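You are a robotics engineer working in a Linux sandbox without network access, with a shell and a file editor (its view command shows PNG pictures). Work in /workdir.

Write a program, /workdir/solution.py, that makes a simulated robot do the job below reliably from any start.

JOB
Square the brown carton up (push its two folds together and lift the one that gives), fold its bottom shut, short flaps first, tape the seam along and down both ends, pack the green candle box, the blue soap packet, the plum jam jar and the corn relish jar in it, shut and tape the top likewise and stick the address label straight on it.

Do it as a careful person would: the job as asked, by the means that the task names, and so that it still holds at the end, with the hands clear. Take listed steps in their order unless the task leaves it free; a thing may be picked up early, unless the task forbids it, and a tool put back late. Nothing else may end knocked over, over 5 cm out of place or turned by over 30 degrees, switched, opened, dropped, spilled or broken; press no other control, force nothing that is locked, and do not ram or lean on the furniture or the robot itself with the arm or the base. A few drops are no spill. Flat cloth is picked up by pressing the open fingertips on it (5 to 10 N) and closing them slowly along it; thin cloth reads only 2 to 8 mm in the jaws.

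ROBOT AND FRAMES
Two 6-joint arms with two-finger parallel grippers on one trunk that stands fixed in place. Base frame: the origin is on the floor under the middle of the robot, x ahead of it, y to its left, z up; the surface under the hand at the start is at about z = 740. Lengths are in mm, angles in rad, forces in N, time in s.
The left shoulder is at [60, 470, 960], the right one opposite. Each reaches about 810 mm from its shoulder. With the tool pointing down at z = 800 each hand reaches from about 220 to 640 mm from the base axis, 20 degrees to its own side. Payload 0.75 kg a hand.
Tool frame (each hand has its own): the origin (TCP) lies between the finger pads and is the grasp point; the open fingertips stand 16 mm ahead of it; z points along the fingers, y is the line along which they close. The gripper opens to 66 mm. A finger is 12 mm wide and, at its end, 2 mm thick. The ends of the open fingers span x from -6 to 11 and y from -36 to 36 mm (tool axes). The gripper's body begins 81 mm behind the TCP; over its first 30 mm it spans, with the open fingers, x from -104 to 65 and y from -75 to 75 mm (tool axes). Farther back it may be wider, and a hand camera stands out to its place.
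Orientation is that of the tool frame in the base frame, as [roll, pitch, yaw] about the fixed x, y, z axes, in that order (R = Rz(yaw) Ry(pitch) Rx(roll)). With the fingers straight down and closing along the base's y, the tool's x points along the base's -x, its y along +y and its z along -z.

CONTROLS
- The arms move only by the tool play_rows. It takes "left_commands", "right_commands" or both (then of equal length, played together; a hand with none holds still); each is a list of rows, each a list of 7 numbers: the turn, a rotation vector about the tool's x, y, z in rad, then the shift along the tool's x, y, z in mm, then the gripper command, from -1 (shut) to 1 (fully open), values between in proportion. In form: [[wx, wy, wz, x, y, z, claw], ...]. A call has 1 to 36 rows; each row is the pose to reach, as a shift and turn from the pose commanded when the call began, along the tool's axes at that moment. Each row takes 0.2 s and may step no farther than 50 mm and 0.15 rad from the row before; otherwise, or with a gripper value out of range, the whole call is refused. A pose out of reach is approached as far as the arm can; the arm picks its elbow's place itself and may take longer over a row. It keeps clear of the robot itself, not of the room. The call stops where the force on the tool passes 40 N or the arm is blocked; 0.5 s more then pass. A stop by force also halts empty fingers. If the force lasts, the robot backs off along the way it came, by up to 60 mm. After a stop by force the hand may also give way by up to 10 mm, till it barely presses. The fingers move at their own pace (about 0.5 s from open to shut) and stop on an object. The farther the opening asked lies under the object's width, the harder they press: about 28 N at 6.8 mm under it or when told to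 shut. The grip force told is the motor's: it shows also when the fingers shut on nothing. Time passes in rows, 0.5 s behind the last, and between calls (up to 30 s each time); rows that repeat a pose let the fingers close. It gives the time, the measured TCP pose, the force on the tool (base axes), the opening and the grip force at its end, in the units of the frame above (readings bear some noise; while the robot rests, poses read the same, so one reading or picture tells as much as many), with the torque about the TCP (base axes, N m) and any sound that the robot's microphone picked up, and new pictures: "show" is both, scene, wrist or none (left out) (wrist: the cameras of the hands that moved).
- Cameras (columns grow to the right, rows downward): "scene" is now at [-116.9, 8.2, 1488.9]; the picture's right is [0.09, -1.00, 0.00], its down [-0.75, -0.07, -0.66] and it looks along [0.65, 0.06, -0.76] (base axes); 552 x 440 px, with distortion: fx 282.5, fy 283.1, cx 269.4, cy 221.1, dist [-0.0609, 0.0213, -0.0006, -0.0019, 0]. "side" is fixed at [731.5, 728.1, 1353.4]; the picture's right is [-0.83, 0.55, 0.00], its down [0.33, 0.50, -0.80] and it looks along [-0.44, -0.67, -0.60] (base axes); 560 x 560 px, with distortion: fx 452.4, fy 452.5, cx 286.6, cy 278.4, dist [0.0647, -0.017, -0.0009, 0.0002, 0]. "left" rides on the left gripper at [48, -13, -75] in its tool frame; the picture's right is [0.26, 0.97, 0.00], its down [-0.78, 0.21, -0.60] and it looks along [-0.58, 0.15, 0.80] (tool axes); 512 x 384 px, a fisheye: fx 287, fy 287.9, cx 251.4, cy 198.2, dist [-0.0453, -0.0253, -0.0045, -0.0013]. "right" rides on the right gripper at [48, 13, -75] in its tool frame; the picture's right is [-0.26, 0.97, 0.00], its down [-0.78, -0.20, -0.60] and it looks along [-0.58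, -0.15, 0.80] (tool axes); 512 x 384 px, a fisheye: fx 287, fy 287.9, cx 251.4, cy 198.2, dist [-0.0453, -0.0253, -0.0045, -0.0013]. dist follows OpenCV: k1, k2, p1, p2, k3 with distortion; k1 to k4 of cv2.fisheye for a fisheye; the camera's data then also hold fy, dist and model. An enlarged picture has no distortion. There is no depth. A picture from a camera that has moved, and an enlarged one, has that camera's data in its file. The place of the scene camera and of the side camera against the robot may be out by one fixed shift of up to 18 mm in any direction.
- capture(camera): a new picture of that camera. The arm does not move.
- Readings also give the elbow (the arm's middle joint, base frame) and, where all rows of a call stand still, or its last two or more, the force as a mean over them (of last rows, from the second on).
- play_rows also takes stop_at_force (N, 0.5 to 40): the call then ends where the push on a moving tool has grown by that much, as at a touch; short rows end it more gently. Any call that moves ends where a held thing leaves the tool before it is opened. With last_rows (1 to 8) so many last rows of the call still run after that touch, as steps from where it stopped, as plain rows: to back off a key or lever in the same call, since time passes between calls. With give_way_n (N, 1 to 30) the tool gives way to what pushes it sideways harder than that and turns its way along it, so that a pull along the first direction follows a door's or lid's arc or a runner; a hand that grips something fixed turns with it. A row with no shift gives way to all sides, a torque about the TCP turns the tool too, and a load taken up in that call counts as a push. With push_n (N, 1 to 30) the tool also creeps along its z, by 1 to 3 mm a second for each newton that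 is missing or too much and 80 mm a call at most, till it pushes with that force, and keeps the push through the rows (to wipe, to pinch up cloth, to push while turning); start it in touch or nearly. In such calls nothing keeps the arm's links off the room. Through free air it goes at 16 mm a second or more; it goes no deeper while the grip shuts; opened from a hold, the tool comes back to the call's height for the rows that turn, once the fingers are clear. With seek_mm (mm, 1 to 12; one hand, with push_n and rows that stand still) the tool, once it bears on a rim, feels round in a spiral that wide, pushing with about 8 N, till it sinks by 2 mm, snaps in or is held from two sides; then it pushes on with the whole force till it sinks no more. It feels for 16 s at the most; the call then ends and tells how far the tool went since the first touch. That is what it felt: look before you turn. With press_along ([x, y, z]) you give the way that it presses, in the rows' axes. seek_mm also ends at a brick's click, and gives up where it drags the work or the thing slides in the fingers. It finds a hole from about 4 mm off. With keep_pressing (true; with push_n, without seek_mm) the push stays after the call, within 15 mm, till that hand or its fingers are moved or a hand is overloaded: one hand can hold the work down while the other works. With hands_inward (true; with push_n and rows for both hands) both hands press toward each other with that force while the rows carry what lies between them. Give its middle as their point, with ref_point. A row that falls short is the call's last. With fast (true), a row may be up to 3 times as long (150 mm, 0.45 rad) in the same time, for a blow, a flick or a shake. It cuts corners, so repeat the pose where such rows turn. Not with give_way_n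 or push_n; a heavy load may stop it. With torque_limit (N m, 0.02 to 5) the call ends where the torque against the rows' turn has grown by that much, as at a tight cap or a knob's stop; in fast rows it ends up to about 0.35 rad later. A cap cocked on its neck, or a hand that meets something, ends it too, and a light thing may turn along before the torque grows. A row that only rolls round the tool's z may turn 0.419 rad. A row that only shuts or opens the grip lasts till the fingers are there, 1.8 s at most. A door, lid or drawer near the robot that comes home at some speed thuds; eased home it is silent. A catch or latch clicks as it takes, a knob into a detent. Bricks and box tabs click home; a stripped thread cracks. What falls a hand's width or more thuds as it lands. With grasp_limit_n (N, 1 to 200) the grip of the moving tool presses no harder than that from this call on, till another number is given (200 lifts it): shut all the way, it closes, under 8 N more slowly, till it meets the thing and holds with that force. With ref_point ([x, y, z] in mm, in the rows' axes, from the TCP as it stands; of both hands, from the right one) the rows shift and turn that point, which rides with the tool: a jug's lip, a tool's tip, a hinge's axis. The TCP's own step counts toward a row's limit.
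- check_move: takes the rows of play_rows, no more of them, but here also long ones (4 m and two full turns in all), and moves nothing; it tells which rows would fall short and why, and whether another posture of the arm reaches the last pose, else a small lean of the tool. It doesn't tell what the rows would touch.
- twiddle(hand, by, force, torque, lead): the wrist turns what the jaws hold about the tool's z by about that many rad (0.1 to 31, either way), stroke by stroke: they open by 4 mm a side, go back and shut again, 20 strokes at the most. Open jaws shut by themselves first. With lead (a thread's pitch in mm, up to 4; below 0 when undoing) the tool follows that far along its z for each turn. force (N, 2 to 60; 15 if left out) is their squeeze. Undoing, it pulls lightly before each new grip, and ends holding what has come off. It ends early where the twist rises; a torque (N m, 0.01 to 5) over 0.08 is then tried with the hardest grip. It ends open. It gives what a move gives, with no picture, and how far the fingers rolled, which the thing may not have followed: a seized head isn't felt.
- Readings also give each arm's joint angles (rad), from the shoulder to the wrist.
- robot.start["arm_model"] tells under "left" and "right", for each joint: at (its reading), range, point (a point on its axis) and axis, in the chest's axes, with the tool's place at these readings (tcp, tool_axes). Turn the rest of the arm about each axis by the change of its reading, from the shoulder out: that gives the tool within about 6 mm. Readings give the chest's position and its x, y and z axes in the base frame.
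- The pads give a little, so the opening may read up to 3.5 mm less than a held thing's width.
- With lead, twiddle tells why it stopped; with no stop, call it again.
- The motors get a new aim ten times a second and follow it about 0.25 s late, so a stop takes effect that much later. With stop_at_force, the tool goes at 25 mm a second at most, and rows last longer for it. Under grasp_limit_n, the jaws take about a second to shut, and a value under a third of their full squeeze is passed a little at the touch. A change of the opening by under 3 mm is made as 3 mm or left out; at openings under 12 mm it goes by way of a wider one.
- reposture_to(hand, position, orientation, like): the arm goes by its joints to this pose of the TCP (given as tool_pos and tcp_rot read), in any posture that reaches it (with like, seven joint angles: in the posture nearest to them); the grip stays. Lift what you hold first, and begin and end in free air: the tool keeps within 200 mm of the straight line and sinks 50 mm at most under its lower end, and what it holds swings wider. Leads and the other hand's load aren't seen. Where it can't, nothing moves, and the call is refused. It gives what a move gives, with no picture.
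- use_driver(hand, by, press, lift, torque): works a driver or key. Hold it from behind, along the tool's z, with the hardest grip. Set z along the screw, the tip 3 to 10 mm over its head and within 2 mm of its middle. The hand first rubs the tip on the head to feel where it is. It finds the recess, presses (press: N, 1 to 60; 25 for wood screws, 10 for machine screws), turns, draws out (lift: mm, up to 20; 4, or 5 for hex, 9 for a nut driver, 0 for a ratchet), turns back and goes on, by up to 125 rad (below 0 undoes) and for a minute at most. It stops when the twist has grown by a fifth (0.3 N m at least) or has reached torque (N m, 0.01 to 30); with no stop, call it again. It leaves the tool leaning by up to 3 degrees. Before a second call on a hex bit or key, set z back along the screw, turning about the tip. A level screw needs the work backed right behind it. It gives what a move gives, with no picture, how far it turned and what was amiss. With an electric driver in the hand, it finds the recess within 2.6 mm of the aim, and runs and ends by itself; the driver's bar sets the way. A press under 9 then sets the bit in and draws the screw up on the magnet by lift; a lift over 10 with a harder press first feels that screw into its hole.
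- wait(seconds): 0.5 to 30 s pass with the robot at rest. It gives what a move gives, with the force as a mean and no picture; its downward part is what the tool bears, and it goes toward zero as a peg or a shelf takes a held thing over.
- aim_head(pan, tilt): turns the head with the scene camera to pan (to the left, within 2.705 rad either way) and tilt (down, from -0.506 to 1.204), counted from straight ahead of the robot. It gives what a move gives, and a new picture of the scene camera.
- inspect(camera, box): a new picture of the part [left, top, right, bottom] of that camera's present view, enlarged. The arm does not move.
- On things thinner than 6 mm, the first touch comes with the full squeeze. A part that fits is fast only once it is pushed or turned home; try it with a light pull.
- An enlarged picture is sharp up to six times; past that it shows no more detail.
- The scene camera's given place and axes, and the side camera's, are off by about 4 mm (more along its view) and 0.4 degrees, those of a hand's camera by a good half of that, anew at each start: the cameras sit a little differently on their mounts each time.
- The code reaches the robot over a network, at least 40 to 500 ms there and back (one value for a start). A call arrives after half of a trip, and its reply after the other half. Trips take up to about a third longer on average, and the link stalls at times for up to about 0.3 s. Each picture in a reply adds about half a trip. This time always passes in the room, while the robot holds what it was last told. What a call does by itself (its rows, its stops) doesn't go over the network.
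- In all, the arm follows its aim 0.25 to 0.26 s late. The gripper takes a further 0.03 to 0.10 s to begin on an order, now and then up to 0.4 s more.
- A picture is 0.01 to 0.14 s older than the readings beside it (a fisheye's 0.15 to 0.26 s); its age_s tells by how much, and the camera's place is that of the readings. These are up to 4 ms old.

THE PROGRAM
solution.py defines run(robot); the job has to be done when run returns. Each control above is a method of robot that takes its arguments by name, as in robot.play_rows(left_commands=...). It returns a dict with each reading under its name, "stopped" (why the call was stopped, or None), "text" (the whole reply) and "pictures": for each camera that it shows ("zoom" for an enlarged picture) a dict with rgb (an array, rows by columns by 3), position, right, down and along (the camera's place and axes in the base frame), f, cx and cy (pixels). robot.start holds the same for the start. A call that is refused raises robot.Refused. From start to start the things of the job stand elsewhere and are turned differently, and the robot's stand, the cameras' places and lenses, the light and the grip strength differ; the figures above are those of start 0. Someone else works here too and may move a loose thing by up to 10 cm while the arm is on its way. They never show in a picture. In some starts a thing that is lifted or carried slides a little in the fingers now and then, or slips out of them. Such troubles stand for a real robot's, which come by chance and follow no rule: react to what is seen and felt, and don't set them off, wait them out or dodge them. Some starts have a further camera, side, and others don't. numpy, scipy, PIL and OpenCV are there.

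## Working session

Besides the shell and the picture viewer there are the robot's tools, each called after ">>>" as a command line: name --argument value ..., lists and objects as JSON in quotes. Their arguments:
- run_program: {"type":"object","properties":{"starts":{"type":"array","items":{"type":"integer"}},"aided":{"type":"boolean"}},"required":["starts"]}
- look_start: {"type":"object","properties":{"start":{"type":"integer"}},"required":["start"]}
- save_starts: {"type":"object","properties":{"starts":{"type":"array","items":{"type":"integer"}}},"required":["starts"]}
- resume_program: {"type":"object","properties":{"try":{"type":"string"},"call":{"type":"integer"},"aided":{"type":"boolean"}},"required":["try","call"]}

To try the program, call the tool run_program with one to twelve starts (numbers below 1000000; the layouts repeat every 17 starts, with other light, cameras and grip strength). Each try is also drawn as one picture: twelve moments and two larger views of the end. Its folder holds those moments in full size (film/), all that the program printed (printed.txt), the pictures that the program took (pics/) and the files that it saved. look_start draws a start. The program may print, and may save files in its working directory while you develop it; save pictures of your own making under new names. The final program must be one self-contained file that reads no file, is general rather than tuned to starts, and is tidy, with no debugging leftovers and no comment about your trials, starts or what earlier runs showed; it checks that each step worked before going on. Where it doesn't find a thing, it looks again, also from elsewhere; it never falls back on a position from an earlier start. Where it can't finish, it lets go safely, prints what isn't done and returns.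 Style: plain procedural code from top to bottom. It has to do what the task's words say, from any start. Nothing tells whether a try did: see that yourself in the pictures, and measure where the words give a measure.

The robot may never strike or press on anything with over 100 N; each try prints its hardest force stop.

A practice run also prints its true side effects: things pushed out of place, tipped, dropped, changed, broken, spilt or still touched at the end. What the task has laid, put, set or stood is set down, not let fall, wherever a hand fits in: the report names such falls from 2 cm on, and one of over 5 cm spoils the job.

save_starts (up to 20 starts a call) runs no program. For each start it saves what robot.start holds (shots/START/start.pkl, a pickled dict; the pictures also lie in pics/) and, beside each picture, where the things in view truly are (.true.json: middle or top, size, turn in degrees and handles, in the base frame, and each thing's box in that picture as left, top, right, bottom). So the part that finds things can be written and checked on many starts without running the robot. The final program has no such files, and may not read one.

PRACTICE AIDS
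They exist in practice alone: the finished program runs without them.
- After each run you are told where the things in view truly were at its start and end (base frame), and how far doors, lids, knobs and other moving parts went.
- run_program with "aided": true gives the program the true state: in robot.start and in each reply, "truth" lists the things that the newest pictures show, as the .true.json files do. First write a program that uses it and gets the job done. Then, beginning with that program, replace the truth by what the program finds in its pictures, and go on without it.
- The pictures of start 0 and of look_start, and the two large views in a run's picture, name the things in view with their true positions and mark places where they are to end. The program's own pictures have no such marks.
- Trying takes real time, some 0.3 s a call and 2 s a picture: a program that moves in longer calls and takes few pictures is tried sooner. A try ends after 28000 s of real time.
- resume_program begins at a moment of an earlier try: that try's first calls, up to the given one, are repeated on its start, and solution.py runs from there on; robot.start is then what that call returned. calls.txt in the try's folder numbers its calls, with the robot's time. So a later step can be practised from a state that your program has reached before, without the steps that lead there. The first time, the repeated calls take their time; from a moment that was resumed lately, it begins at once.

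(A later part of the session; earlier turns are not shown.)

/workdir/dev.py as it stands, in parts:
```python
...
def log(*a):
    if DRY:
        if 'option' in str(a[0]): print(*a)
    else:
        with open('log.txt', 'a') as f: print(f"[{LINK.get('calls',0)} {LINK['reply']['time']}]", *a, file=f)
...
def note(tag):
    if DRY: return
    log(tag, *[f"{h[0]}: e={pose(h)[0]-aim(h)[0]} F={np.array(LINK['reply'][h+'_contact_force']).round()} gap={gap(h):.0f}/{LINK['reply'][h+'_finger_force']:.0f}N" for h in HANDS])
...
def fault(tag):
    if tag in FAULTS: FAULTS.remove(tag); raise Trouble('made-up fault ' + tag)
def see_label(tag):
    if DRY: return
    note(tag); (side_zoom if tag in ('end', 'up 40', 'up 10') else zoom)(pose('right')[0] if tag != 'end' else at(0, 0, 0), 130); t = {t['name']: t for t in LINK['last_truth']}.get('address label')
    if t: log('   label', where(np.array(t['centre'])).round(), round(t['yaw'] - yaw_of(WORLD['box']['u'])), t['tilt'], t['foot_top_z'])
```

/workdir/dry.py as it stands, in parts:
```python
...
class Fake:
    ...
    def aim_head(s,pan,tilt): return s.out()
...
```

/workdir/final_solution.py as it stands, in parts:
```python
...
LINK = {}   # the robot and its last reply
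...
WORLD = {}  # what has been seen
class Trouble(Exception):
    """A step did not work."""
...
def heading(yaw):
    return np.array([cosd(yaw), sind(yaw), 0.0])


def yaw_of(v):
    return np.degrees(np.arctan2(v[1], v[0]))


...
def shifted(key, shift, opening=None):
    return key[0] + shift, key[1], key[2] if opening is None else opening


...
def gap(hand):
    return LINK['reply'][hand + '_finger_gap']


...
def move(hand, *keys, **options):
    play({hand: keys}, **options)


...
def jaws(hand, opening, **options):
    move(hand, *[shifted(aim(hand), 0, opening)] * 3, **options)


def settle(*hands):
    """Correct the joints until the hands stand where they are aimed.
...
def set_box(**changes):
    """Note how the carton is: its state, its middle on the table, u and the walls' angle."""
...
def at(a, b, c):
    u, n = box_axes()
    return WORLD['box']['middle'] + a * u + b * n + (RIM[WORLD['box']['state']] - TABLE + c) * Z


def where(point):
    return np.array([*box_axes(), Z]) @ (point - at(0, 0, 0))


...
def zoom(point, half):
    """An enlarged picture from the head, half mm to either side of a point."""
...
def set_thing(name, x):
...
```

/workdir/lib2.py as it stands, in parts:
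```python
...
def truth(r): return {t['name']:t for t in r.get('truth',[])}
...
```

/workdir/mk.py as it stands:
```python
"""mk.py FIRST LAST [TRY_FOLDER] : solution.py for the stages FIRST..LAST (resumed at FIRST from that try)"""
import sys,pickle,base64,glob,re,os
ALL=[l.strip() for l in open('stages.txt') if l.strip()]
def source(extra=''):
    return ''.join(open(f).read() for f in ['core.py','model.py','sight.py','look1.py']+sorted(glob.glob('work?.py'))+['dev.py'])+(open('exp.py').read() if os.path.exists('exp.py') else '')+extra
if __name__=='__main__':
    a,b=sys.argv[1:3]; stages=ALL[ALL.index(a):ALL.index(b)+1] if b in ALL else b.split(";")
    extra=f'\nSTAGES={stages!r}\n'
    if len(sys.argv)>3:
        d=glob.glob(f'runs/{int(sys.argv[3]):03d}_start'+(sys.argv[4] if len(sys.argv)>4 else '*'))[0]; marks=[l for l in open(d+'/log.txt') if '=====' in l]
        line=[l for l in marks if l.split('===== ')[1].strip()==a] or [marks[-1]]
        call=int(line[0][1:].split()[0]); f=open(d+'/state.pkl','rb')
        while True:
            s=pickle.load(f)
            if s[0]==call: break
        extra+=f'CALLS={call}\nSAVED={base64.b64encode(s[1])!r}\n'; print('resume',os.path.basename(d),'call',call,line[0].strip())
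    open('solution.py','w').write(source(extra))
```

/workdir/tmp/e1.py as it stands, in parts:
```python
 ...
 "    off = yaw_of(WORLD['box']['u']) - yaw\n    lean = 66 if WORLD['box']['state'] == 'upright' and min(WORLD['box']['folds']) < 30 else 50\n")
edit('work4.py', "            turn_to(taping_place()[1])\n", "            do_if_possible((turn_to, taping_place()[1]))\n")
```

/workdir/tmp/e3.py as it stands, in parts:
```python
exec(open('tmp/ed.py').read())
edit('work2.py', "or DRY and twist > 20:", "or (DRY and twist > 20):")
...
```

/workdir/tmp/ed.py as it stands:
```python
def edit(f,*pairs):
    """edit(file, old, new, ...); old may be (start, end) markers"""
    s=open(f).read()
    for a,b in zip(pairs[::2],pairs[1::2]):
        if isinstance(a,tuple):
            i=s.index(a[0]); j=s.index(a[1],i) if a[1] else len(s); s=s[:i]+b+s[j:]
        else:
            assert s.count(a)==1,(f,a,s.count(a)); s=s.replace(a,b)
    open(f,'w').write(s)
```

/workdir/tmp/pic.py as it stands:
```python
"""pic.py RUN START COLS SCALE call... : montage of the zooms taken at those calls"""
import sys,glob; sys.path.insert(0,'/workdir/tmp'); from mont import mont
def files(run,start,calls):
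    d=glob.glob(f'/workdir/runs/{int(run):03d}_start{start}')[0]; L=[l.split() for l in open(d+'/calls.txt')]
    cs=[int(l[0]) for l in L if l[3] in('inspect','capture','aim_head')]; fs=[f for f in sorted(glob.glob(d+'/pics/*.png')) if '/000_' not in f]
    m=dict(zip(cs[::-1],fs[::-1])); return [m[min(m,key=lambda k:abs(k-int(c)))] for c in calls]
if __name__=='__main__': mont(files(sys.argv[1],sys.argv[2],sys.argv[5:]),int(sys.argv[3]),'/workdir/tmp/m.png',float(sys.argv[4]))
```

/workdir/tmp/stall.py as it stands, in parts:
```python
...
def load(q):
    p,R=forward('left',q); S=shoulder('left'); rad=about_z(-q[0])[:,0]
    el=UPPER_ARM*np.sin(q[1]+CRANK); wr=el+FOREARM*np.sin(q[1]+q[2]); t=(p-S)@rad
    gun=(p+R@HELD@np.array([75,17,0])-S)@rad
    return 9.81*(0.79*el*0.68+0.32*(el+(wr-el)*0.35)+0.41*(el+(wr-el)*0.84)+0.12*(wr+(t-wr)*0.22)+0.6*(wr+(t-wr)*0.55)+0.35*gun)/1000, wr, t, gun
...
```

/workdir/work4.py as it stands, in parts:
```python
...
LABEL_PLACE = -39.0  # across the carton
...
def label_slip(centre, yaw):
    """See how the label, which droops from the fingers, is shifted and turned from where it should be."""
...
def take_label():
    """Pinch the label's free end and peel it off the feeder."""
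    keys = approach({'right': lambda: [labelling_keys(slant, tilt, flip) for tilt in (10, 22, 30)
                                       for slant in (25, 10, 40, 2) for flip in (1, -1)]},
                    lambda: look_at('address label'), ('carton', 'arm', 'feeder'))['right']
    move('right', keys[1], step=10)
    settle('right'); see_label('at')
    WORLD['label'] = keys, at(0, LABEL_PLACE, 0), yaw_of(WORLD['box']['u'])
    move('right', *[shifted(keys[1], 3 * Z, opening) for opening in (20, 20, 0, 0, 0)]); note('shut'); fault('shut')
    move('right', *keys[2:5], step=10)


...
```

```bash
cd /workdir && cp fallback_132.py solution.py; grep "   in corn" runs/134_start251/log.txt; grep -h "TROUBLE\|!!" runs/134_*/log.txt | cut -c1-170; python3 - <<'E'
import pickle,glob,numpy as np
for d in sorted(glob.glob('runs/134_*')+glob.glob('runs/11[6-9]_*')):
    try: f=open(d+'/truth.pkl','rb')
    except: continue
    last=None; out=[]
    while True:
        try: c,stage,T,*_=pickle.load(f)
        except EOFError: break
        for t in T:
            if t['name']=='label feeder':
                p=np.array(t['centre'])
                if last is not None and np.linalg.norm(p-last[0])>4: out.append(f"{last[1]}({last[2]})->{c}({stage}) {(p-last[0])[:2]}")
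                last=p,c,stage
    if out: print(d[5:],int(d.split('start')[1])%17,out)
E
```

```text
[512 943.2]    in corn relish jar [  8.  21. -66.] -20 0
[252 418.7] !! ['heard: rip']
[253 420.1] !! ['heard: rip']
[268 434.4] !! ['heard: rip']
[271 436.6] !! ['heard: rip']
[273 440.9] !! ['heard: rip']
[274 442.7] !! ['heard: rip']
[275 444.4] !! ['heard: rip']
[276 446.2] !! ['heard: rip']
[277 448.0] !! ['heard: rip']
[298 479.9] !! ['heard: rip']
[300 484.5] !! ['heard: rip, rip']
[302 492.3] !! ['heard: snap']
[595 1006.4] !! ['heard: rip']
[596 1007.2] !! ['heard: rip']
[615 1024.1] !! ['heard: rip']
[617 1028.6] !! ['heard: rip']
[618 1030.3] !! ['heard: rip']
[619 1032.2] !! ['heard: rip']
[620 1033.9] !! ['heard: rip']
[621 1035.7] !! ['heard: rip']
[640 1064.5] !! ['heard: rip']
[644 1073.9] !! ['heard: rip']
[645 1076.0] !! ['heard: rip']
[646 1081.0] !! ['heard: rip, snap']
[219 381.3] !! ['heard: rip']
[220 382.0] !! ['heard: rip']
[233 395.0] !! ['heard: rip']
[237 398.1] !! ['heard: rip']
[239 402.5] !! ['heard: rip']
[240 404.3] !! ['heard: rip']
[241 406.0] !! ['heard: rip']
[242 407.8] !! ['heard: rip']
[243 409.6] !! ['heard: rip']
[264 439.0] !! ['heard: rip']
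[268 447.7] !! ['heard: rip']
[270 455.7] !! ['heard: snap']
[339 613.4] !! ['stopped in row 5 (left hand): the held thing left the tool; the commanded pose is now the measured one']
[339 615.4] TROUBLE stopped in row 5 (left hand): the held thing left the tool; the commanded pose is now the measured one pack:2687 pack:2241 move:290 play:284
[355 637.0] !! ['stopped in row 6 (left hand): the held thing left the tool; the commanded pose is now the measured one']
[355 639.3] TROUBLE stopped in row 6 (left hand): the held thing left the tool; the commanded pose is now the measured one pack:2687 pack:2241 move:290 play:284
[596 1045.1] !! ['heard: rip']
[597 1045.8] !! ['heard: rip']
[610 1058.3] !! ['heard: rip']
[615 1062.2] !! ['heard: rip']
[617 1066.5] !! ['heard: rip']
[618 1068.3] !! ['heard: rip']
[619 1070.1] !! ['heard: rip']
[620 1071.9] !! ['heard: rip']
[621 1073.6] !! ['heard: rip']
[638 1101.2] !! ['heard: rip']
[639 1104.8] !! ['heard: rip']
[640 1105.6] !! ['heard: rip']
[642 1109.9] !! ['heard: rip']
[643 1112.1] !! ['heard: rip, snap, rip']
[644 1117.3] !! ['heard: snap']
[264 472.1] !! ['heard: rip']
[265 473.6] !! ['heard: rip']
[266 476.6] !! ['heard: rip']
[288 497.1] !! ['heard: rip']
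[290 501.6] !! ['heard: rip']
[291 503.5] !! ['heard: rip']
[292 505.4] !! ['heard: rip']
[293 507.3] !! ['heard: rip']
[294 509.2] !! ['heard: rip']
[309 533.5] !! ['heard: rip']
[313 542.3] !! ['heard: rip']
[315 550.5] !! ['heard: snap']
[632 1165.4] !! ['heard: rip']
[633 1166.9] !! ['heard: rip']
[651 1185.3] !! ['heard: rip']
[655 1188.8] !! ['heard: rip']
[657 1193.4] !! ['heard: rip']
[658 1195.3] !! ['heard: rip']
[659 1197.2] !! ['heard: rip']
[660 1199.1] !! ['heard: rip']
[661 1201.0] !! ['heard: rip']
[679 1228.7] !! ['heard: rip']
[683 1237.3] !! ['heard: rip']
[685 1241.9] !! ['heard: rip']
[687 1249.1] !! ['heard: snap']
[202 423.8] !! ['heard: rip']
[203 424.8] !! ['heard: rip, rip']
[219 444.5] !! ['heard: rip']
[223 448.5] !! ['heard: rip']
[225 453.4] !! ['heard: rip']
[226 455.4] !! ['heard: rip']
[227 457.4] !! ['heard: rip']
[228 459.5] !! ['heard: rip']
[229 461.5] !! ['heard: rip']
[250 499.6] !! ['heard: rip']
[252 504.5] !! ['heard: rip']
[254 513.0] !! ['heard: snap']
[562 1128.0] !! ['heard: rip']
[563 1129.0] !! ['heard: rip']
[580 1149.0] !! ['heard: rip']
[587 1159.1] !! ['heard: rip, rip']
[588 1161.2] !! ['heard: rip']
[589 1163.2] !! ['heard: rip']
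[590 1165.2] !! ['heard: rip']
[591 1167.2] !! ['heard: rip']
[610 1200.0] !! ['heard: rip']
[614 1209.7] !! ['heard: rip']
[615 1211.9] !! ['heard: snap, rip']
[616 1217.4] !! ['heard: snap']
[628 1247.9] !! ["left hand out of reach, approached as far as the arm can: row 20 (row 20: the arm can't take that pose from this posture; short by 12.0 mm and 0.07 rad)
[218 404.2] !! ['heard: rip']
[227 417.0] !! ['heard: rip']
[228 417.9] !! ['heard: rip, rip']
[244 435.1] !! ['heard: rip']
[248 438.6] !! ['heard: rip']
[250 443.2] !! ['heard: rip']
[251 445.1] !! ['heard: rip']
[252 447.0] !! ['heard: rip']
[253 448.9] !! ['heard: rip, rip']
[254 450.8] !! ['heard: rip']
[278 485.7] !! ['heard: rip']
[280 490.3] !! ['heard: rip']
[282 494.8] !! ['heard: rip']
[284 503.0] !! ['heard: snap']
[568 1060.8] !! ['heard: rip']
[569 1061.6] !! ['heard: rip']
[584 1077.6] !! ['heard: rip']
[588 1081.1] !! ['heard: rip']
[590 1085.8] !! ['heard: rip']
[591 1087.7] !! ['heard: rip']
[592 1089.5] !! ['heard: rip']
[593 1091.4] !! ['heard: rip']
[594 1093.3] !! ['heard: rip']
[617 1126.2] !! ['heard: rip']
[633 1158.5] !! ['heard: rip']
[635 1164.3] !! ['heard: rip']
[637 1170.0] !! ['heard: rip']
[639 1175.2] !! ['heard: rip']
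[640 1177.1] !! ['heard: rip']
[641 1182.3] !! ['heard: rip, snap']
[228 500.4] !! ['heard: rip']
[229 502.2] !! ['heard: rip, rip']
[250 529.1] !! ['heard: rip']
[254 533.6] !! ['heard: rip']
[256 538.6] !! ['heard: rip']
[257 540.8] !! ['heard: rip']
[258 542.9] !! ['heard: rip']
[259 545.0] !! ['heard: rip']
[260 547.2] !! ['heard: rip']
[275 575.3] !! ['heard: rip']
[279 585.3] !! ['heard: rip, rip']
[281 594.0] !! ['heard: snap']
[570 1221.7] !! ['heard: rip']
[571 1223.5] !! ['heard: rip']
[591 1249.0] !! ['heard: rip']
[593 1254.1] !! ['heard: rip']
[594 1256.4] !! ['heard: rip']
[595 1258.7] !! ['heard: rip']
[596 1260.9] !! ['heard: rip']
[597 1263.0] !! ['heard: rip']
[612 1291.8] !! ['heard: rip']
[614 1297.1] !! ['heard: rip']
[618 1308.1] !! ['heard: rip']
[620 1315.7] !! ['heard: rip, snap']
116_start135 16 ['289(turn_over)->314(spread_flaps) [  0. -10.]', '533(lay_label)->575(press_label) [ -3. -11.]']
134_start240 2 ['711(lay_label)->755(press_label) [-36.   5.]']
```

```bash
cd /workdir && sed -n '/===== lay_label/,$p' runs/134_start240/log.txt | cut -c1-190 | head -32; python3 - <<'E'
import pickle,glob,numpy as np
for d in sorted(glob.glob('runs/09[5-9]_*')+glob.glob('runs/1[0-3]?_*')):
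    try: f=open(d+'/truth.pkl','rb')
    except: continue
    last=None; out=[]
    while True:
        try: c,stage,T,*_=pickle.load(f)
        except EOFError: break
        for t in T:
            if t['name']=='label feeder':
                p=np.array(t['centre'])
                if last is not None and np.linalg.norm(p-last[0])>8: out.append(f"{last[1]}({last[2]})->{c}({stage}) {(p-last[0])[:2]}")
                last=p,c,stage
    if out: print(d[5:],int(d.split('start')[1])%17,out)
E
python3 tmp/pic.py 134 240 4 0.7 700 704 708 711 716 721 727 755
```

```text
[703 1298.7] ===== lay_label
[704 1299.9]    lay_label right option 6/24 margin 0.21 q4 1.23 elbow 1.17 {}
[706 1307.0]    saw address [ 474. -400. -129.] m 0.90 err [2. 3. 0.]
[710 1311.6] at l: e=[0.  0.7 0.2] F=[4. 0. 2.] gap=66/0N r: e=[1.4 0.5 0.1] F=[-2.  1.  3.] gap=36/0N
[711 1311.6]    label [-165. -392.  -28.] -164 0 [814.0, 816.0]
[712 1314.5] shut l: e=[0.  0.8 0.3] F=[4. 1. 2.] gap=66/0N r: e=[ 1.1  1.6 -1.6] F=[ 4.  1. -7.] gap=4/33N
[715 1324.3] over l: e=[-0.1  0.9  0.5] F=[4. 1. 2.] gap=66/0N r: e=[1.1 0.1 0.6] F=[-1. -1.  1.] gap=0/33N
[716 1324.3]    label [ -3. -43.  60.] -89 22 [881.0, 925.0]
[717 1324.3]    label in hand [ -2.1   0.7   0.8  15.6 -11.7] 0.86
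[718 1324.3] look [383.  12.] yaw 35 wall 92 m 0.75 err [ 1.  2. -0.  1.] btf=90 ftf=90 ltf=92 rtf=90
[719 1329.5] up 10 l: e=[-0.1  0.9  0.5] F=[4. 1. 2.] gap=66/0N r: e=[0.2 1.  4.8] F=[-1. -1.  7.] gap=0/32N
[720 1329.5]    label [  0. -38.   9.] -89 10 [844.0, 860.0]
[720 1329.5]    lay_label left option 1/6 margin 0.30 q4 1.00 elbow 0.61 {'arm': -13}
[722 1336.5] look [383.  13.] yaw 35 wall 92 m 0.83 err [ 1.  2. -0.  1.] btf=90 ftf=90 ltf=92 rtf=90
[728 1342.8] held l: e=[ 2.5 -1.8 13.3] F=[-3.  6. 12.] gap=27/1N r: e=[ 1.1 -0.1  4.3] F=[-1. -2.  8.] gap=0/32N
[729 1342.8]    label [ -0. -41.  11.] -89 18 [845.0, 863.0]
[729 1342.8] ===== let_label_go
[731 1346.5] gone l: e=[ 2.5 -2.7 12.4] F=[-3.  2. 11.] gap=27/0N r: e=[-0.7  0.4 -0.3] F=[-6. -2.  2.] gap=16/0N
[732 1346.5]    label [ -1. -42.   5.] -89 5 [845.0, 852.0]
[734 1353.7] ===== press_label
[734 1353.7]    press_label left option 1/6 margin 0.30 q4 1.00 elbow 0.61 {}
[736 1354.6] look [383.  13.] yaw 35 wall 92 m 0.91 err [ 1.  2. -0.  1.] btf=90 ftf=90 ltf=92 rtf=90
[754 1384.8] end l: e=[ 0.   0.8 -2. ] F=[3. 1. 2.] gap=27/0N r: e=[-1.9 -0.8 -3.7] F=[4. 0. 2.] gap=16/0N
[755 1384.8]    label [ -0. -42.   2.] -89 0 [845.0, 845.0]
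[756 1384.8] look [383.  12.] yaw 35 wall 92 m 0.87 err [5. 5. 0. 4.] 
[756 1384.8]    label on top [  1.7 -40.6] 0.8 0.9
[756 1384.8] ===== check_gun2
[757 1384.8]    saw tape [597. 352. -81.] m 0.73
[757 1384.8] ===== end
[757 1384.8] END
[758 1384.8]    true [378.   7.] yaw 35 wall 88 
[759 1384.8]    true [378.   7.] yaw 35 wall 88 
097_start84 16 ['260(put_gun_back)->336(spread_flaps) [ 13. -43.]']
102_start101 16 ["289(turn_over)->348(pack,'green candle box') [ 11. -47.]"]
106_start118 16 ['292(turn_over)->313(spread_flaps) [  1. -10.]']
109_start216 12 ['106(square_up)->128(square_up) [ 8. -7.]']
116_start135 16 ['289(turn_over)->314(spread_flaps) [  0. -10.]', '533(lay_label)->575(press_label) [ -3. -11.]']
134_start240 2 ['711(lay_label)->755(press_label) [-36.   5.]']
```

View /workdir/tmp/m.png

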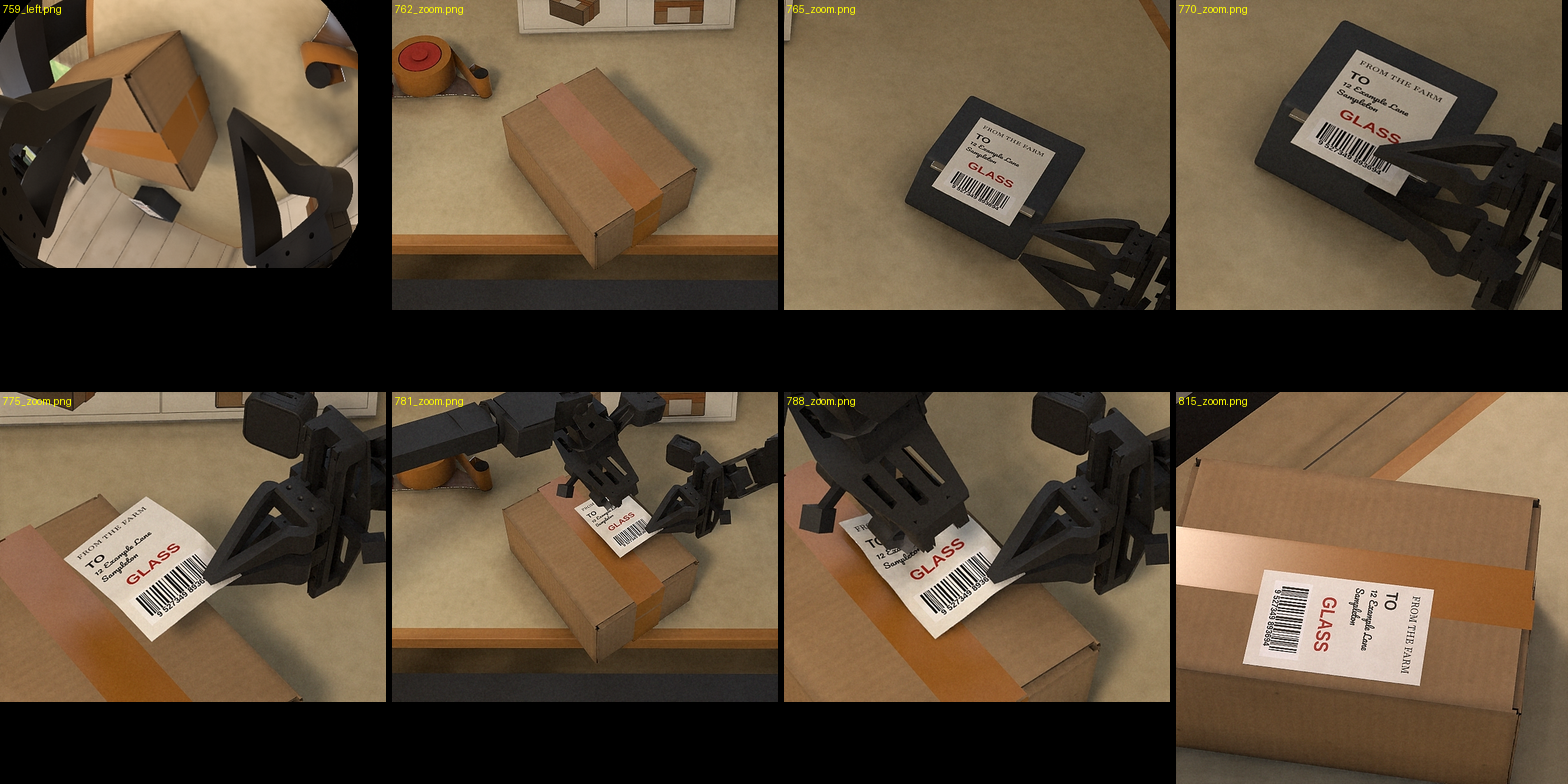

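```bash
cd /workdir && grep -H "\] shut l" runs/*/log.txt | sed -E 's/^runs\/([0-9]+_start[0-9]+).*r: e=(.*)/\1 \2/' | awk '{print $NF}' | cut -d/ -f1 | sort | uniq -c; grep -H "\] shut l" runs/*/log.txt | grep -v "gap=0/[0-9]*N$" | sed -E 's/^runs\/([0-9]+_start[0-9]+).*r: e=(.*)/\1 \2/'; sed -n '/^def thing_parts/,/^def /p' sight.py | head -40
```

```text
     69 gap=0
      1 gap=0.0
     20 gap=1
      1 gap=14
      5 gap=2
      1 gap=4
076_start5 [0.4 0.8 6.8] ae=2.1 gap=0.0
084_start1 [1.2 0.1 2.3] F=[-2. -3.  9.] gap=1
089_start23 [-0.5  0.9 -0.7] F=[-2. -1.  6.] gap=0
090_start17 [0.4 1.2 1.4] F=[-3. -2.  6.] gap=0
093_start38 [-0.9 -0.3  1.3] F=[2. 0. 5.] gap=0
093_start41 [1.5 1.5 2.5] F=[-4. -3.  9.] gap=0
093_start46 [-0.8 -1.1  0.2] F=[-2. -0.  6.] gap=1
093_start50 [1.  0.4 1.9] F=[-5. -2. 10.] gap=0
094_start52 [-0.   0.7  2. ] F=[-8. -3. 12.] gap=0
094_start53 [1.  2.6 5. ] F=[-5.  0.  3.] gap=0
094_start54 [ 1.8 -0.1  2.1] F=[-6. -2. 10.] gap=0
094_start56 [1.3 1.2 3.8] F=[-4. -2.  5.] gap=0
094_start57 [ 0.9 -0.5 -0. ] F=[-5. -2.  4.] gap=1
094_start59 [ 1.5 -0.6  2. ] F=[-8. -4. 10.] gap=0
094_start60 [ 1.6 -1.4  1.7] F=[-4.  0.  6.] gap=0
094_start61 [-0.   1.8  2.6] F=[-6. -1. 13.] gap=0
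094_start65 [0.6 0.4 3.9] F=[-7. -2. 11.] gap=0
094_start66 [0.5 1.2 5. ] F=[-2. -4.  1.] gap=0
097_start51 [-0.4 -0.7  0.9] F=[ 2. -1.  4.] gap=0
097_start68 [-0.3 -0.1  0.4] F=[-4. -2. 10.] gap=0
097_start72 [1.3 0.2 1.1] F=[-4.  0. 10.] gap=0
097_start74 [-0.4 -0.   0.6] F=[-4. -1.  5.] gap=1
097_start75 [ 0.8 -2.3  4. ] F=[-2. -2. -0.] gap=0
097_start81 [ 0.6 -0.9  3.1] F=[ 2. -4. -0.] gap=0
097_start83 [ 1.9 -3.4 -1.2] F=[-2.  0. -6.] gap=14
097_start84 [-0.3  0.9  0.7] F=[ 2. -2.  8.] gap=1
102_start101 [-1.1  0.4  3.1] F=[2. 1. 0.] gap=0
102_start76 [ 0.3 -0.3  3.1] F=[-10.  -1.  10.] gap=1
102_start78 [-0.6  1.3  1. ] F=[-6. -3. 12.] gap=2
102_start80 [ 0.8 -1.9  2. ] F=[-1. -3.  0.] gap=0
102_start87 [0.2 1.  1. ] F=[-10.  -2.  13.] gap=2
102_start88 [ 1.1 -0.7  2.7] F=[-6. -0.  8.] gap=0
102_start91 [0.1 0.8 0.3] F=[-5. -0.  6.] gap=1
102_start92 [0.4 0.2 1.8] F=[-3. -1.  9.] gap=0
102_start94 [ 1.4 -0.2  0.1] F=[-4. -2.  8.] gap=1
106_start104 [-0.5  2.1  1.2] F=[-6. -3. 11.] gap=2/29N
106_start89 [-1.3 -0.2 -0. ] F=[5. 1. 5.] gap=1/22N
106_start96 [1.3 1.7 4.5] F=[-14. -12.  18.] gap=1/33N
107_start205 [-0.4  1.2  2.5] F=[-6. -2. 12.] gap=2/21N
107_start206 [0.5 0.6 2.8] F=[-4. -4. 11.] gap=1/29N
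107_start209 [1.  0.4 2.9] F=[-7. -5. 15.] gap=1/33N
108_start210 [-1.3  0.6 -0.1] F=[-0. -3.  3.] gap=1/27N
109_start210 [-1.5  1.7 -0.9] F=[ 0. -1.  3.] gap=1/28N
109_start215 [0.8 2.  4. ] F=[-8. -5.  9.] gap=1/20N
109_start216 [-0.3  1.   1.5] F=[ 1. -2. -0.] gap=1/33N
112_start119 [-0.9  0.6 -0.3] F=[-2. -0.  8.] gap=1/21N
112_start120 [1.2 0.7 2.5] F=[-7. -3. 12.] gap=1/23N
112_start124 [-0.   0.6  2.5] F=[-9. -6. 17.] gap=2/33N
112_start125 [ 0.5  0.8 -0.6] F=[-0. -1.  3.] gap=1/33N
112_start129 [-0.2  2.5  2.4] F=[-10.  -5.  10.] gap=1/30N
134_start240 [ 1.1  1.6 -1.6] F=[ 4.  1. -7.] gap=4/33N
def thing_parts(name, x):
    """x: the middle's place on the table and the yaw."""
    return [part @ about_z(np.radians(x[2])).T + [x[0], x[1], TABLE + LOOKS[name][1]] for part in LOOKS[name][0]]
```

```bash
cd /workdir && python3 - <<'E'
exec(open('tmp/ed.py').read())
edit('work4.py', """    WORLD['label'] = keys, at(0, LABEL_PLACE, 0), yaw_of(WORLD['box']['u'])
    move('right', *[shifted(keys[1], 3 * Z, opening) for opening in (20, 20, 0, 0, 0)]); note('shut'); fault('shut')
    move('right', *keys[2:5], step=10)
""", """    ahead = heading(WORLD['things']['address label'][1] + 90)
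    for back in (0, 4, 8):  # jaws that do not shut have caught the feeder's bar as well
        WORLD['label'] = keys, at(back, LABEL_PLACE, 0), yaw_of(WORLD['box']['u'])
        move('right', *[shifted(keys[1], 3 * Z - back * ahead, opening) for opening in (20, 20, 0, 0, 0, 0)])
        note('shut')
        if gap('right') < 2.8:
            return move('right', *keys[2:5], step=10)
        jaws('right', 20)
    WORLD['label'] = None
    raise Trouble('the fingers do not shut on the label')
""")
E
cat > exp.py <<'E'
def label_test():
    global look_at
    set_box(state='upright', middle=WORLD['station'], u=heading(42), wall=90, folds=[90] * 4)
    l = look_at
    def look_at(name):
        l(name); c, y = WORLD['things'][name]; set_thing(name, [*(c + 7 * heading(y + 90))[:2], y])
    take_label()
    keys, planned, yaw = WORLD['label']
    move('right', *keys[5:7], step=16); settle('right'); see_label('over'); log('planned', where(planned)); label_slip(planned + 75 * Z, yaw - 90)
    zoom(WORLD['things']['address label'][0], 150)
    print([(t['name'], t['centre']) for t in LINK['last_truth'] if 'feeder' in t['name']])
def finish(): LINK['robot'].aim_head(pan=2.0, tilt=0)
E
python3 mk.py survey "survey;calibrate;label_test()"; rm exp.py
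```

```text
(no output)
```

>>> run_program --starts '[240,186,83,124]' --aided true

```text
start 240: the program ran to its end; ended at 149 s after 67 calls; force stops 0; side effects: farm label is still touched; picture: runs/135_start240/film.png
truly, at the start (base frame, mm): green candle box middle [463.0, 357.0, 760.0], turned -48.0 degrees; brown carton inside top [382.0, 7.0, 828.0], turned -86.0 degrees; blue soap packet middle [468.0, 209.0, 755.0], turned 14.0 degrees; plum jam jar middle [332.0, 316.0, 773.0], turned -75.0 degrees; corn relish jar middle [377.0, 233.0, 773.0], turned -95.0 degrees; address label middle [472.0, -403.0, 815.0], turned -129.0 degrees; brown carton front bottom flap middle [332.0, 4.0, 742.0], turned to 0.0 degrees (shut 90.0, open 0.0); brown carton back bottom flap middle [345.0, -166.0, 752.0], turned to 0.0 degrees (shut 90.0, open 0.0); brown carton left bottom flap middle [334.0, 39.0, 749.0], turned to 0.0 degrees (shut 90.0, open 0.0); brown carton back wall middle [439.0, -159.0, 752.0], turned to 178.0 degrees (shut 90.0, open 0.0); brown carton left wall middle [423.0, 46.0, 749.0], turned to 2.0 degrees (shut 90.0, open 0.0); brown carton right bottom flap middle [351.0, -201.0, 745.0], turned to -0.0 degrees (shut 90.0, open 0.0); brown carton right wall middle [441.0, -194.0, 745.0], turned to 2.0 degrees (shut 90.0, open 0.0); brown carton front top flap middle [520.0, 17.0, 742.0], turned to 0.0 degrees (shut 90.0, open 0.0); brown carton back top flap middle [532.0, -152.0, 752.0], turned to 0.0 degrees (shut 90.0, open 0.0); brown carton left top flap middle [513.0, 52.0, 749.0], turned to 0.0 degrees (shut 90.0, open 0.0)
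truly, at the end (base frame, mm): green candle box middle [463.0, 357.0, 760.0], turned -48.0 degrees; brown carton inside top [382.0, 7.0, 828.0], turned -86.0 degrees; blue soap packet middle [468.0, 209.0, 755.0], turned 14.0 degrees; plum jam jar middle [332.0, 316.0, 773.0], turned -75.0 degrees; corn relish jar middle [377.0, 233.0, 773.0], turned -95.0 degrees; address label middle [383.0, -32.0, 907.0], turned -47.0 degrees; brown carton back bottom flap middle [345.0, -166.0, 752.0], turned to 0.0 degrees (shut 90.0, open 0.0); brown carton back wall middle [439.0, -159.0, 752.0], turned to 178.0 degrees (shut 90.0, open 0.0); brown carton front bottom flap middle [332.0, 4.0, 742.0], turned to 0.0 degrees (shut 90.0, open 0.0); brown carton right bottom flap middle [351.0, -201.0, 745.0], turned to -0.0 degrees (shut 90.0, open 0.0); brown carton left bottom flap middle [334.0, 39.0, 749.0], turned to 0.0 degrees (shut 90.0, open 0.0); brown carton right wall middle [441.0, -194.0, 745.0], turned to 2.0 degrees (shut 90.0, open 0.0); brown carton left wall middle [423.0, 46.0, 749.0], turned to 2.0 degrees (shut 90.0, open 0.0); brown carton back top flap middle [532.0, -152.0, 752.0], turned to 0.0 degrees (shut 90.0, open 0.0); brown carton front top flap middle [520.0, 17.0, 742.0], turned to 0.0 degrees (shut 90.0, open 0.0); brown carton right top flap middle [531.0, -187.0, 745.0], turned to -0.0 degrees (shut 90.0, open 0.0)
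truly, parts that move: brown carton front bottom flap turns from 90 (shut) to 0 (open) degrees: 0 at the start, 0 to 0 on the way, 0 at the end; brown carton back bottom flap turns from 90 (shut) to 0 (open) degrees: 0 at the start, 0 to 0 on the way, 0 at the end; brown carton left bottom flap turns from 90 (shut) to 0 (open) degrees: 0 at the start, 0 to 0 on the way, 0 at the end; brown carton back wall turns from 90 (shut) to 0 (open) degrees: 178 at the start, 178 to 178 on the way, 178 at the end; brown carton left wall turns from 90 (shut) to 0 (open) degrees: 2 at the start, 2 to 2 on the way, 2 at the end; brown carton right bottom flap turns from 90 (shut) to 0 (open) degrees: -0 at the start, -0 to -0 on the way, -0 at the end; brown carton right wall turns from 90 (shut) to 0 (open) degrees: 2 at the start, 2 to 2 on the way, 2 at the end; brown carton front top flap turns from 90 (shut) to 0 (open) degrees: 0 at the start, 0 to 0 on the way, 0 at the end
[]
done 145.2

start 186: the program ran to its end; ended at 146 s after 66 calls; force stops 0; side effects: farm label is still touched; picture: runs/135_start186/film.png
truly, at the start (base frame, mm): brown carton middle [359.0, 124.0, 742.0], turned -88.0 degrees; green candle box middle [450.0, 439.0, 760.0], turned -88.0 degrees; brown carton inside top [315.0, 122.0, 828.0], turned -88.0 degrees; blue soap packet middle [396.0, 326.0, 755.0], turned 16.0 degrees; plum jam jar middle [299.0, 486.0, 773.0], turned -104.0 degrees; corn relish jar middle [288.0, 373.0, 773.0], turned 111.0 degrees; address label middle [448.0, -246.0, 815.0], turned -77.0 degrees; brown carton back bottom flap middle [272.0, -49.0, 752.0], turned to 0.0 degrees (shut 90.0, open 0.0); brown carton front bottom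 flap middle [266.0, 121.0, 742.0], turned to 0.0 degrees (shut 90.0, open 0.0); brown carton back wall middle [365.0, -46.0, 752.0], turned to 178.0 degrees (shut 90.0, open 0.0); brown carton left bottom flap middle [268.0, 156.0, 749.0], turned to 0.0 degrees (shut 90.0, open 0.0); brown carton left wall middle [358.0, 159.0, 749.0], turned to 2.0 degrees (shut 90.0, open 0.0); brown carton back top flap middle [459.0, -42.0, 752.0], turned to 0.0 degrees (shut 90.0, open 0.0); brown carton front top flap middle [453.0, 127.0, 742.0], turned to 0.0 degrees (shut 90.0, open 0.0); brown carton left top flap middle [448.0, 162.0, 749.0], turned to 0.0 degrees (shut 90.0, open 0.0); red tape gun middle [585.0, 490.0, 769.0], turned -95.0 degrees
truly, at the end (base frame, mm): green candle box middle [450.0, 439.0, 760.0], turned -88.0 degrees; brown carton inside top [315.0, 122.0, 828.0], turned -88.0 degrees; blue soap packet middle [396.0, 326.0, 755.0], turned 16.0 degrees; plum jam jar middle [299.0, 486.0, 773.0], turned -104.0 degrees; corn relish jar middle [288.0, 373.0, 773.0], turned 111.0 degrees; address label middle [388.0, -25.0, 903.0], turned -47.0 degrees; brown carton back wall middle [365.0, -46.0, 752.0], turned to 178.0 degrees (shut 90.0, open 0.0); brown carton back top flap middle [459.0, -42.0, 752.0], turned to 0.0 degrees (shut 90.0, open 0.0); brown carton back bottom flap middle [272.0, -49.0, 752.0], turned to 0.0 degrees (shut 90.0, open 0.0); label feeder middle [474.0, -240.0, 777.0], turned -77.0 degrees; brown carton front top flap middle [453.0, 127.0, 742.0], turned to 0.0 degrees (shut 90.0, open 0.0); brown carton front bottom flap middle [266.0, 121.0, 742.0], turned to 0.0 degrees (shut 90.0, open 0.0); brown carton left wall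 middle [358.0, 159.0, 749.0], turned to 2.0 degrees (shut 90.0, open 0.0); brown carton left top flap middle [448.0, 162.0, 749.0], turned to 0.0 degrees (shut 90.0, open 0.0); brown carton left bottom flap middle [268.0, 156.0, 749.0], turned to 0.0 degrees (shut 90.0, open 0.0); leaflet middle [743.0, 64.0, 873.0], turned -86.0 degrees
truly, parts that move: brown carton back bottom flap turns from 90 (shut) to 0 (open) degrees: 0 at the start, 0 to 0 on the way, 0 at the end; brown carton front bottom flap turns from 90 (shut) to 0 (open) degrees: 0 at the start, 0 to 0 on the way, 0 at the end; brown carton back wall turns from 90 (shut) to 0 (open) degrees: 178 at the start, 178 to 178 on the way, 178 at the end; brown carton left bottom flap turns from 90 (shut) to 0 (open) degrees: 0 at the start, 0 to 0 on the way, 0 at the end; brown carton left wall turns from 90 (shut) to 0 (open) degrees: 2 at the start, 2 to 2 on the way, 2 at the end; brown carton back top flap turns from 90 (shut) to 0 (open) degrees: 0 at the start, 0 to 0 on the way, 0 at the end; brown carton front top flap turns from 90 (shut) to 0 (open) degrees: 0 at the start, 0 to 0 on the way, 0 at the end; brown carton left top flap turns from 90 (shut) to 0 (open) degrees: 0 at the start, 0 to 0 on the way, 0 at the end
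[('label feeder', [474.0, -240.0, 777.0])]
done 141.7

start 83: the program ran to its end; ended at 152 s after 64 calls; force stops 0; side effects: farm label feed is still touched; picture: runs/135_start83/film.png
truly, at the start (base frame, mm): brown carton middle [345.0, 48.0, 742.0], turned -75.0 degrees; green candle box middle [300.0, 455.0, 760.0], turned -8.0 degrees; brown carton inside top [302.0, 36.0, 828.0], turned -75.0 degrees; blue soap packet middle [450.0, 298.0, 755.0], turned -113.0 degrees; plum jam jar middle [313.0, 335.0, 773.0], turned -75.0 degrees; corn relish jar middle [274.0, 252.0, 773.0], turned -113.0 degrees; address label middle [401.0, -343.0, 815.0], turned -126.0 degrees; brown carton back wall middle [389.0, -116.0, 752.0], turned to 178.0 degrees (shut 90.0, open 0.0); brown carton left wall middle [336.0, 81.0, 749.0], turned to 2.0 degrees (shut 90.0, open 0.0); brown carton front bottom flap middle [254.0, 23.0, 742.0], turned to 0.0 degrees (shut 90.0, open 0.0); brown carton back bottom flap middle [299.0, -141.0, 752.0], turned to 0.0 degrees (shut 90.0, open 0.0); brown carton left bottom flap middle [249.0, 58.0, 749.0], turned to 0.0 degrees (shut 90.0, open 0.0); brown carton front top flap middle [435.0, 72.0, 742.0], turned to 0.0 degrees (shut 90.0, open 0.0); brown carton back top flap middle [480.0, -92.0, 752.0], turned to 0.0 degrees (shut 90.0, open 0.0); brown carton left top flap middle [422.0, 105.0, 749.0], turned to 0.0 degrees (shut 90.0, open 0.0); brown carton right top flap middle [485.0, -127.0, 745.0], turned to -0.0 degrees (shut 90.0, open 0.0)
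truly, at the end (base frame, mm): brown carton middle [345.0, 48.0, 742.0], turned -75.0 degrees; green candle box middle [300.0, 455.0, 760.0], turned -8.0 degrees; brown carton inside top [302.0, 36.0, 828.0], turned -75.0 degrees; blue soap packet middle [450.0, 298.0, 755.0], turned -113.0 degrees; plum jam jar middle [313.0, 335.0, 773.0], turned -75.0 degrees; corn relish jar middle [274.0, 252.0, 773.0], turned -113.0 degrees; address label middle [402.0, -337.0, 815.0], turned -129.0 degrees; label feeder middle [422.0, -353.0, 777.0], turned -129.0 degrees; brown carton right bottom flap middle [312.0, -174.0, 745.0], turned to -0.0 degrees (shut 90.0, open 0.0); brown carton right wall middle [398.0, -151.0, 745.0], turned to 2.0 degrees (shut 90.0, open 0.0); brown carton back bottom flap middle [299.0, -141.0, 752.0], turned to 0.0 degrees (shut 90.0, open 0.0); brown carton back wall middle [389.0, -116.0, 752.0], turned to 178.0 degrees (shut 90.0, open 0.0); brown carton right top flap middle [485.0, -127.0, 745.0], turned to -0.0 degrees (shut 90.0, open 0.0); brown carton back top flap middle [480.0, -92.0, 752.0], turned to 0.0 degrees (shut 90.0, open 0.0); leaflet middle [670.0, -142.0, 873.0], turned -95.0 degrees; brown carton front bottom flap middle [254.0, 23.0, 742.0], turned to 0.0 degrees (shut 90.0, open 0.0)
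truly, parts that move: brown carton back wall turns from 90 (shut) to 0 (open) degrees: 178 at the start, 178 to 178 on the way, 178 at the end; brown carton left wall turns from 90 (shut) to 0 (open) degrees: 2 at the start, 2 to 2 on the way, 2 at the end; brown carton front bottom flap turns from 90 (shut) to 0 (open) degrees: 0 at the start, 0 to 0 on the way, 0 at the end; brown carton back bottom flap turns from 90 (shut) to 0 (open) degrees: 0 at the start, 0 to 0 on the way, 0 at the end; brown carton left bottom flap turns from 90 (shut) to 0 (open) degrees: 0 at the start, 0 to 0 on the way, 0 at the end; brown carton front top flap turns from 90 (shut) to 0 (open) degrees: 0 at the start, 0 to 0 on the way, 0 at the end; brown carton back top flap turns from 90 (shut) to 0 (open) degrees: 0 at the start, 0 to 0 on the way, 0 at the end; brown carton left top flap turns from 90 (shut) to 0 (open) degrees: 0 at the start, 0 to 0 on the way, 0 at the end
TROUBLE in label_test() the fingers do not shut on the label ['label_test:2685', 'take_label:2363']

start 124: the program ran to its end; ended at 126 s after 65 calls; force stops 0; side effects: farm label is still touched; picture: runs/135_start124/film.png
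truly, at the start (base frame, mm): brown carton middle [315.0, 105.0, 742.0], turned -90.0 degrees; green candle box middle [301.0, 426.0, 760.0], turned 119.0 degrees; brown carton inside top [270.0, 105.0, 828.0], turned -90.0 degrees; blue soap packet middle [302.0, 311.0, 755.0], turned -111.0 degrees; plum jam jar middle [205.0, 405.0, 773.0], turned -90.0 degrees; corn relish jar middle [205.0, 305.0, 773.0], turned -90.0 degrees; address label middle [395.0, -300.0, 815.0], turned -90.0 degrees; label feeder middle [421.0, -300.0, 777.0], turned -90.0 degrees; red tape gun middle [450.0, 406.0, 769.0], turned -82.0 degrees; brown carton left wall middle [315.0, 140.0, 749.0], turned to 2.0 degrees (shut 90.0, open 0.0); brown carton left top flap middle [405.0, 140.0, 749.0], turned to 0.0 degrees (shut 90.0, open 0.0); brown carton left bottom flap middle [225.0, 140.0, 749.0], turned to 0.0 degrees (shut 90.0, open 0.0)
truly, at the end (base frame, mm): green candle box middle [301.0, 426.0, 760.0], turned 119.0 degrees; brown carton inside top [270.0, 105.0, 828.0], turned -90.0 degrees; blue soap packet middle [302.0, 311.0, 755.0], turned -111.0 degrees; plum jam jar middle [205.0, 405.0, 773.0], turned -90.0 degrees; corn relish jar middle [205.0, 305.0, 773.0], turned -90.0 degrees; address label middle [388.0, -31.0, 899.0], turned -46.0 degrees; brown carton back top flap middle [409.0, -65.0, 752.0], turned to 0.0 degrees (shut 90.0, open 0.0); brown carton right top flap middle [405.0, -100.0, 745.0], turned to -0.0 degrees (shut 90.0, open 0.0); brown carton back wall middle [315.0, -65.0, 752.0], turned to 178.0 degrees (shut 90.0, open 0.0); brown carton right wall middle [315.0, -100.0, 745.0], turned to 2.0 degrees (shut 90.0, open 0.0); brown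 carton back bottom flap middle [221.0, -65.0, 752.0], turned to 0.0 degrees (shut 90.0, open 0.0); brown carton right bottom flap middle [225.0, -100.0, 745.0], turned to -0.0 degrees (shut 90.0, open 0.0); brown carton front top flap middle [409.0, 105.0, 742.0], turned to 0.0 degrees (shut 90.0, open 0.0); label feeder middle [422.0, -300.0, 777.0], turned -89.0 degrees; brown carton left top flap middle [405.0, 140.0, 749.0], turned to 0.0 degrees (shut 90.0, open 0.0); brown carton left wall middle [315.0, 140.0, 749.0], turned to 2.0 degrees (shut 90.0, open 0.0)
truly, parts that move: brown carton left wall turns from 90 (shut) to 0 (open) degrees: 2 at the start, 2 to 2 on the way, 2 at the end; brown carton left top flap turns from 90 (shut) to 0 (open) degrees: 0 at the start, 0 to 0 on the way, 0 at the end; brown carton left bottom flap turns from 90 (shut) to 0 (open) degrees: 0 at the start, 0 to 0 on the way, 0 at the end; brown carton front top flap turns from 90 (shut) to 0 (open) degrees: 0 at the start, 0 to 0 on the way, 0 at the end; brown carton back top flap turns from 90 (shut) to 0 (open) degrees: 0 at the start, 0 to 0 on the way, 0 at the end; brown carton back wall turns from 90 (shut) to 0 (open) degrees: 178 at the start, 178 to 178 on the way, 178 at the end; brown carton right top flap turns from 90 (shut) to 0 (open) degrees: -0 at the start, -0 to -0 on the way, -0 at the end; brown carton front bottom flap turns from 90 (shut) to 0 (open) degrees: 0 at the start, 0 to 0 on the way, 0 at the end
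[('label feeder', [422.0, -300.0, 777.0])]
done 122.5
```

```bash
cd /workdir && cp fallback_132.py solution.py; for d in runs/135_*; do echo $d; sed -n '/===== label_test/,$p' $d/log.txt | grep "shut\|label \[\|planned\|in hand\|TROUBLE\|!!" | sed -E 's/l: e=.* r: /r: /' | cut -c1-150; done
```

```text
runs/135_start124
[55 107.5]    label [-182. -247.  -28.] -132 0 [814.0, 816.0]
[56 109.9] shut r: e=[-0.5 -1.6  0.5] F=[ 4.  2. -3.] gap=4/33N
[58 113.6] shut r: e=[-0.1 -2.7  1.2] F=[ 1. -2. -0.] gap=0/34N
[62 122.5]    label [ -7. -42.  56.] -89 23 [877.0, 921.0]
[62 122.5] planned [  4. -39.   0.]
[63 122.5]    label in hand [-10.1  -2.    0.3  19.7  -5.2] 0.43
runs/135_start186
[58 130.2]    label [-106. -242.  -28.] -119 0 [814.0, 816.0]
[59 132.7] shut r: e=[-0.5  1.   1.7] F=[ 3. -0. -5.] gap=0/26N
[63 141.7]    label [ -3. -38.  60.] -89 20 [887.0, 920.0]
[63 141.7] planned [  0. -39.   0.]
[64 141.7]    label in hand [-7.2 -2.6  0.9 19.5 -0.1] 0.89
runs/135_start240
[57 130.9]    label [-193. -375.  -28.] -171 0 [814.0, 816.0]
[58 133.6] shut r: e=[0.2 2.2 2. ] F=[ 2. -1.  0.] gap=0/33N
[64 145.2]    label [-11. -40.  63.] -89 19 [891.0, 922.0]
[64 145.2] planned [  0. -39.   0.]
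[65 145.2]    label in hand [-3.6 -4.6  0.9 18.7  0.2] 0.9
runs/135_start83
[57 129.8]    label [-206. -283.  -28.] -168 0 [814.0, 816.0]
[58 132.2] shut r: e=[ 0.6  1.9 -1.7] F=[ 8.  2. -5.] gap=14/33N
[60 140.0] shut r: e=[-0.1  0.8 -0.2] F=[  4.   1. -10.] gap=12/34N
[62 148.1] shut r: e=[-0.6 -0.4 -0.8] F=[ 2.  1. -9.] gap=11/33N
[63 149.3] TROUBLE the fingers do not shut on the label
```

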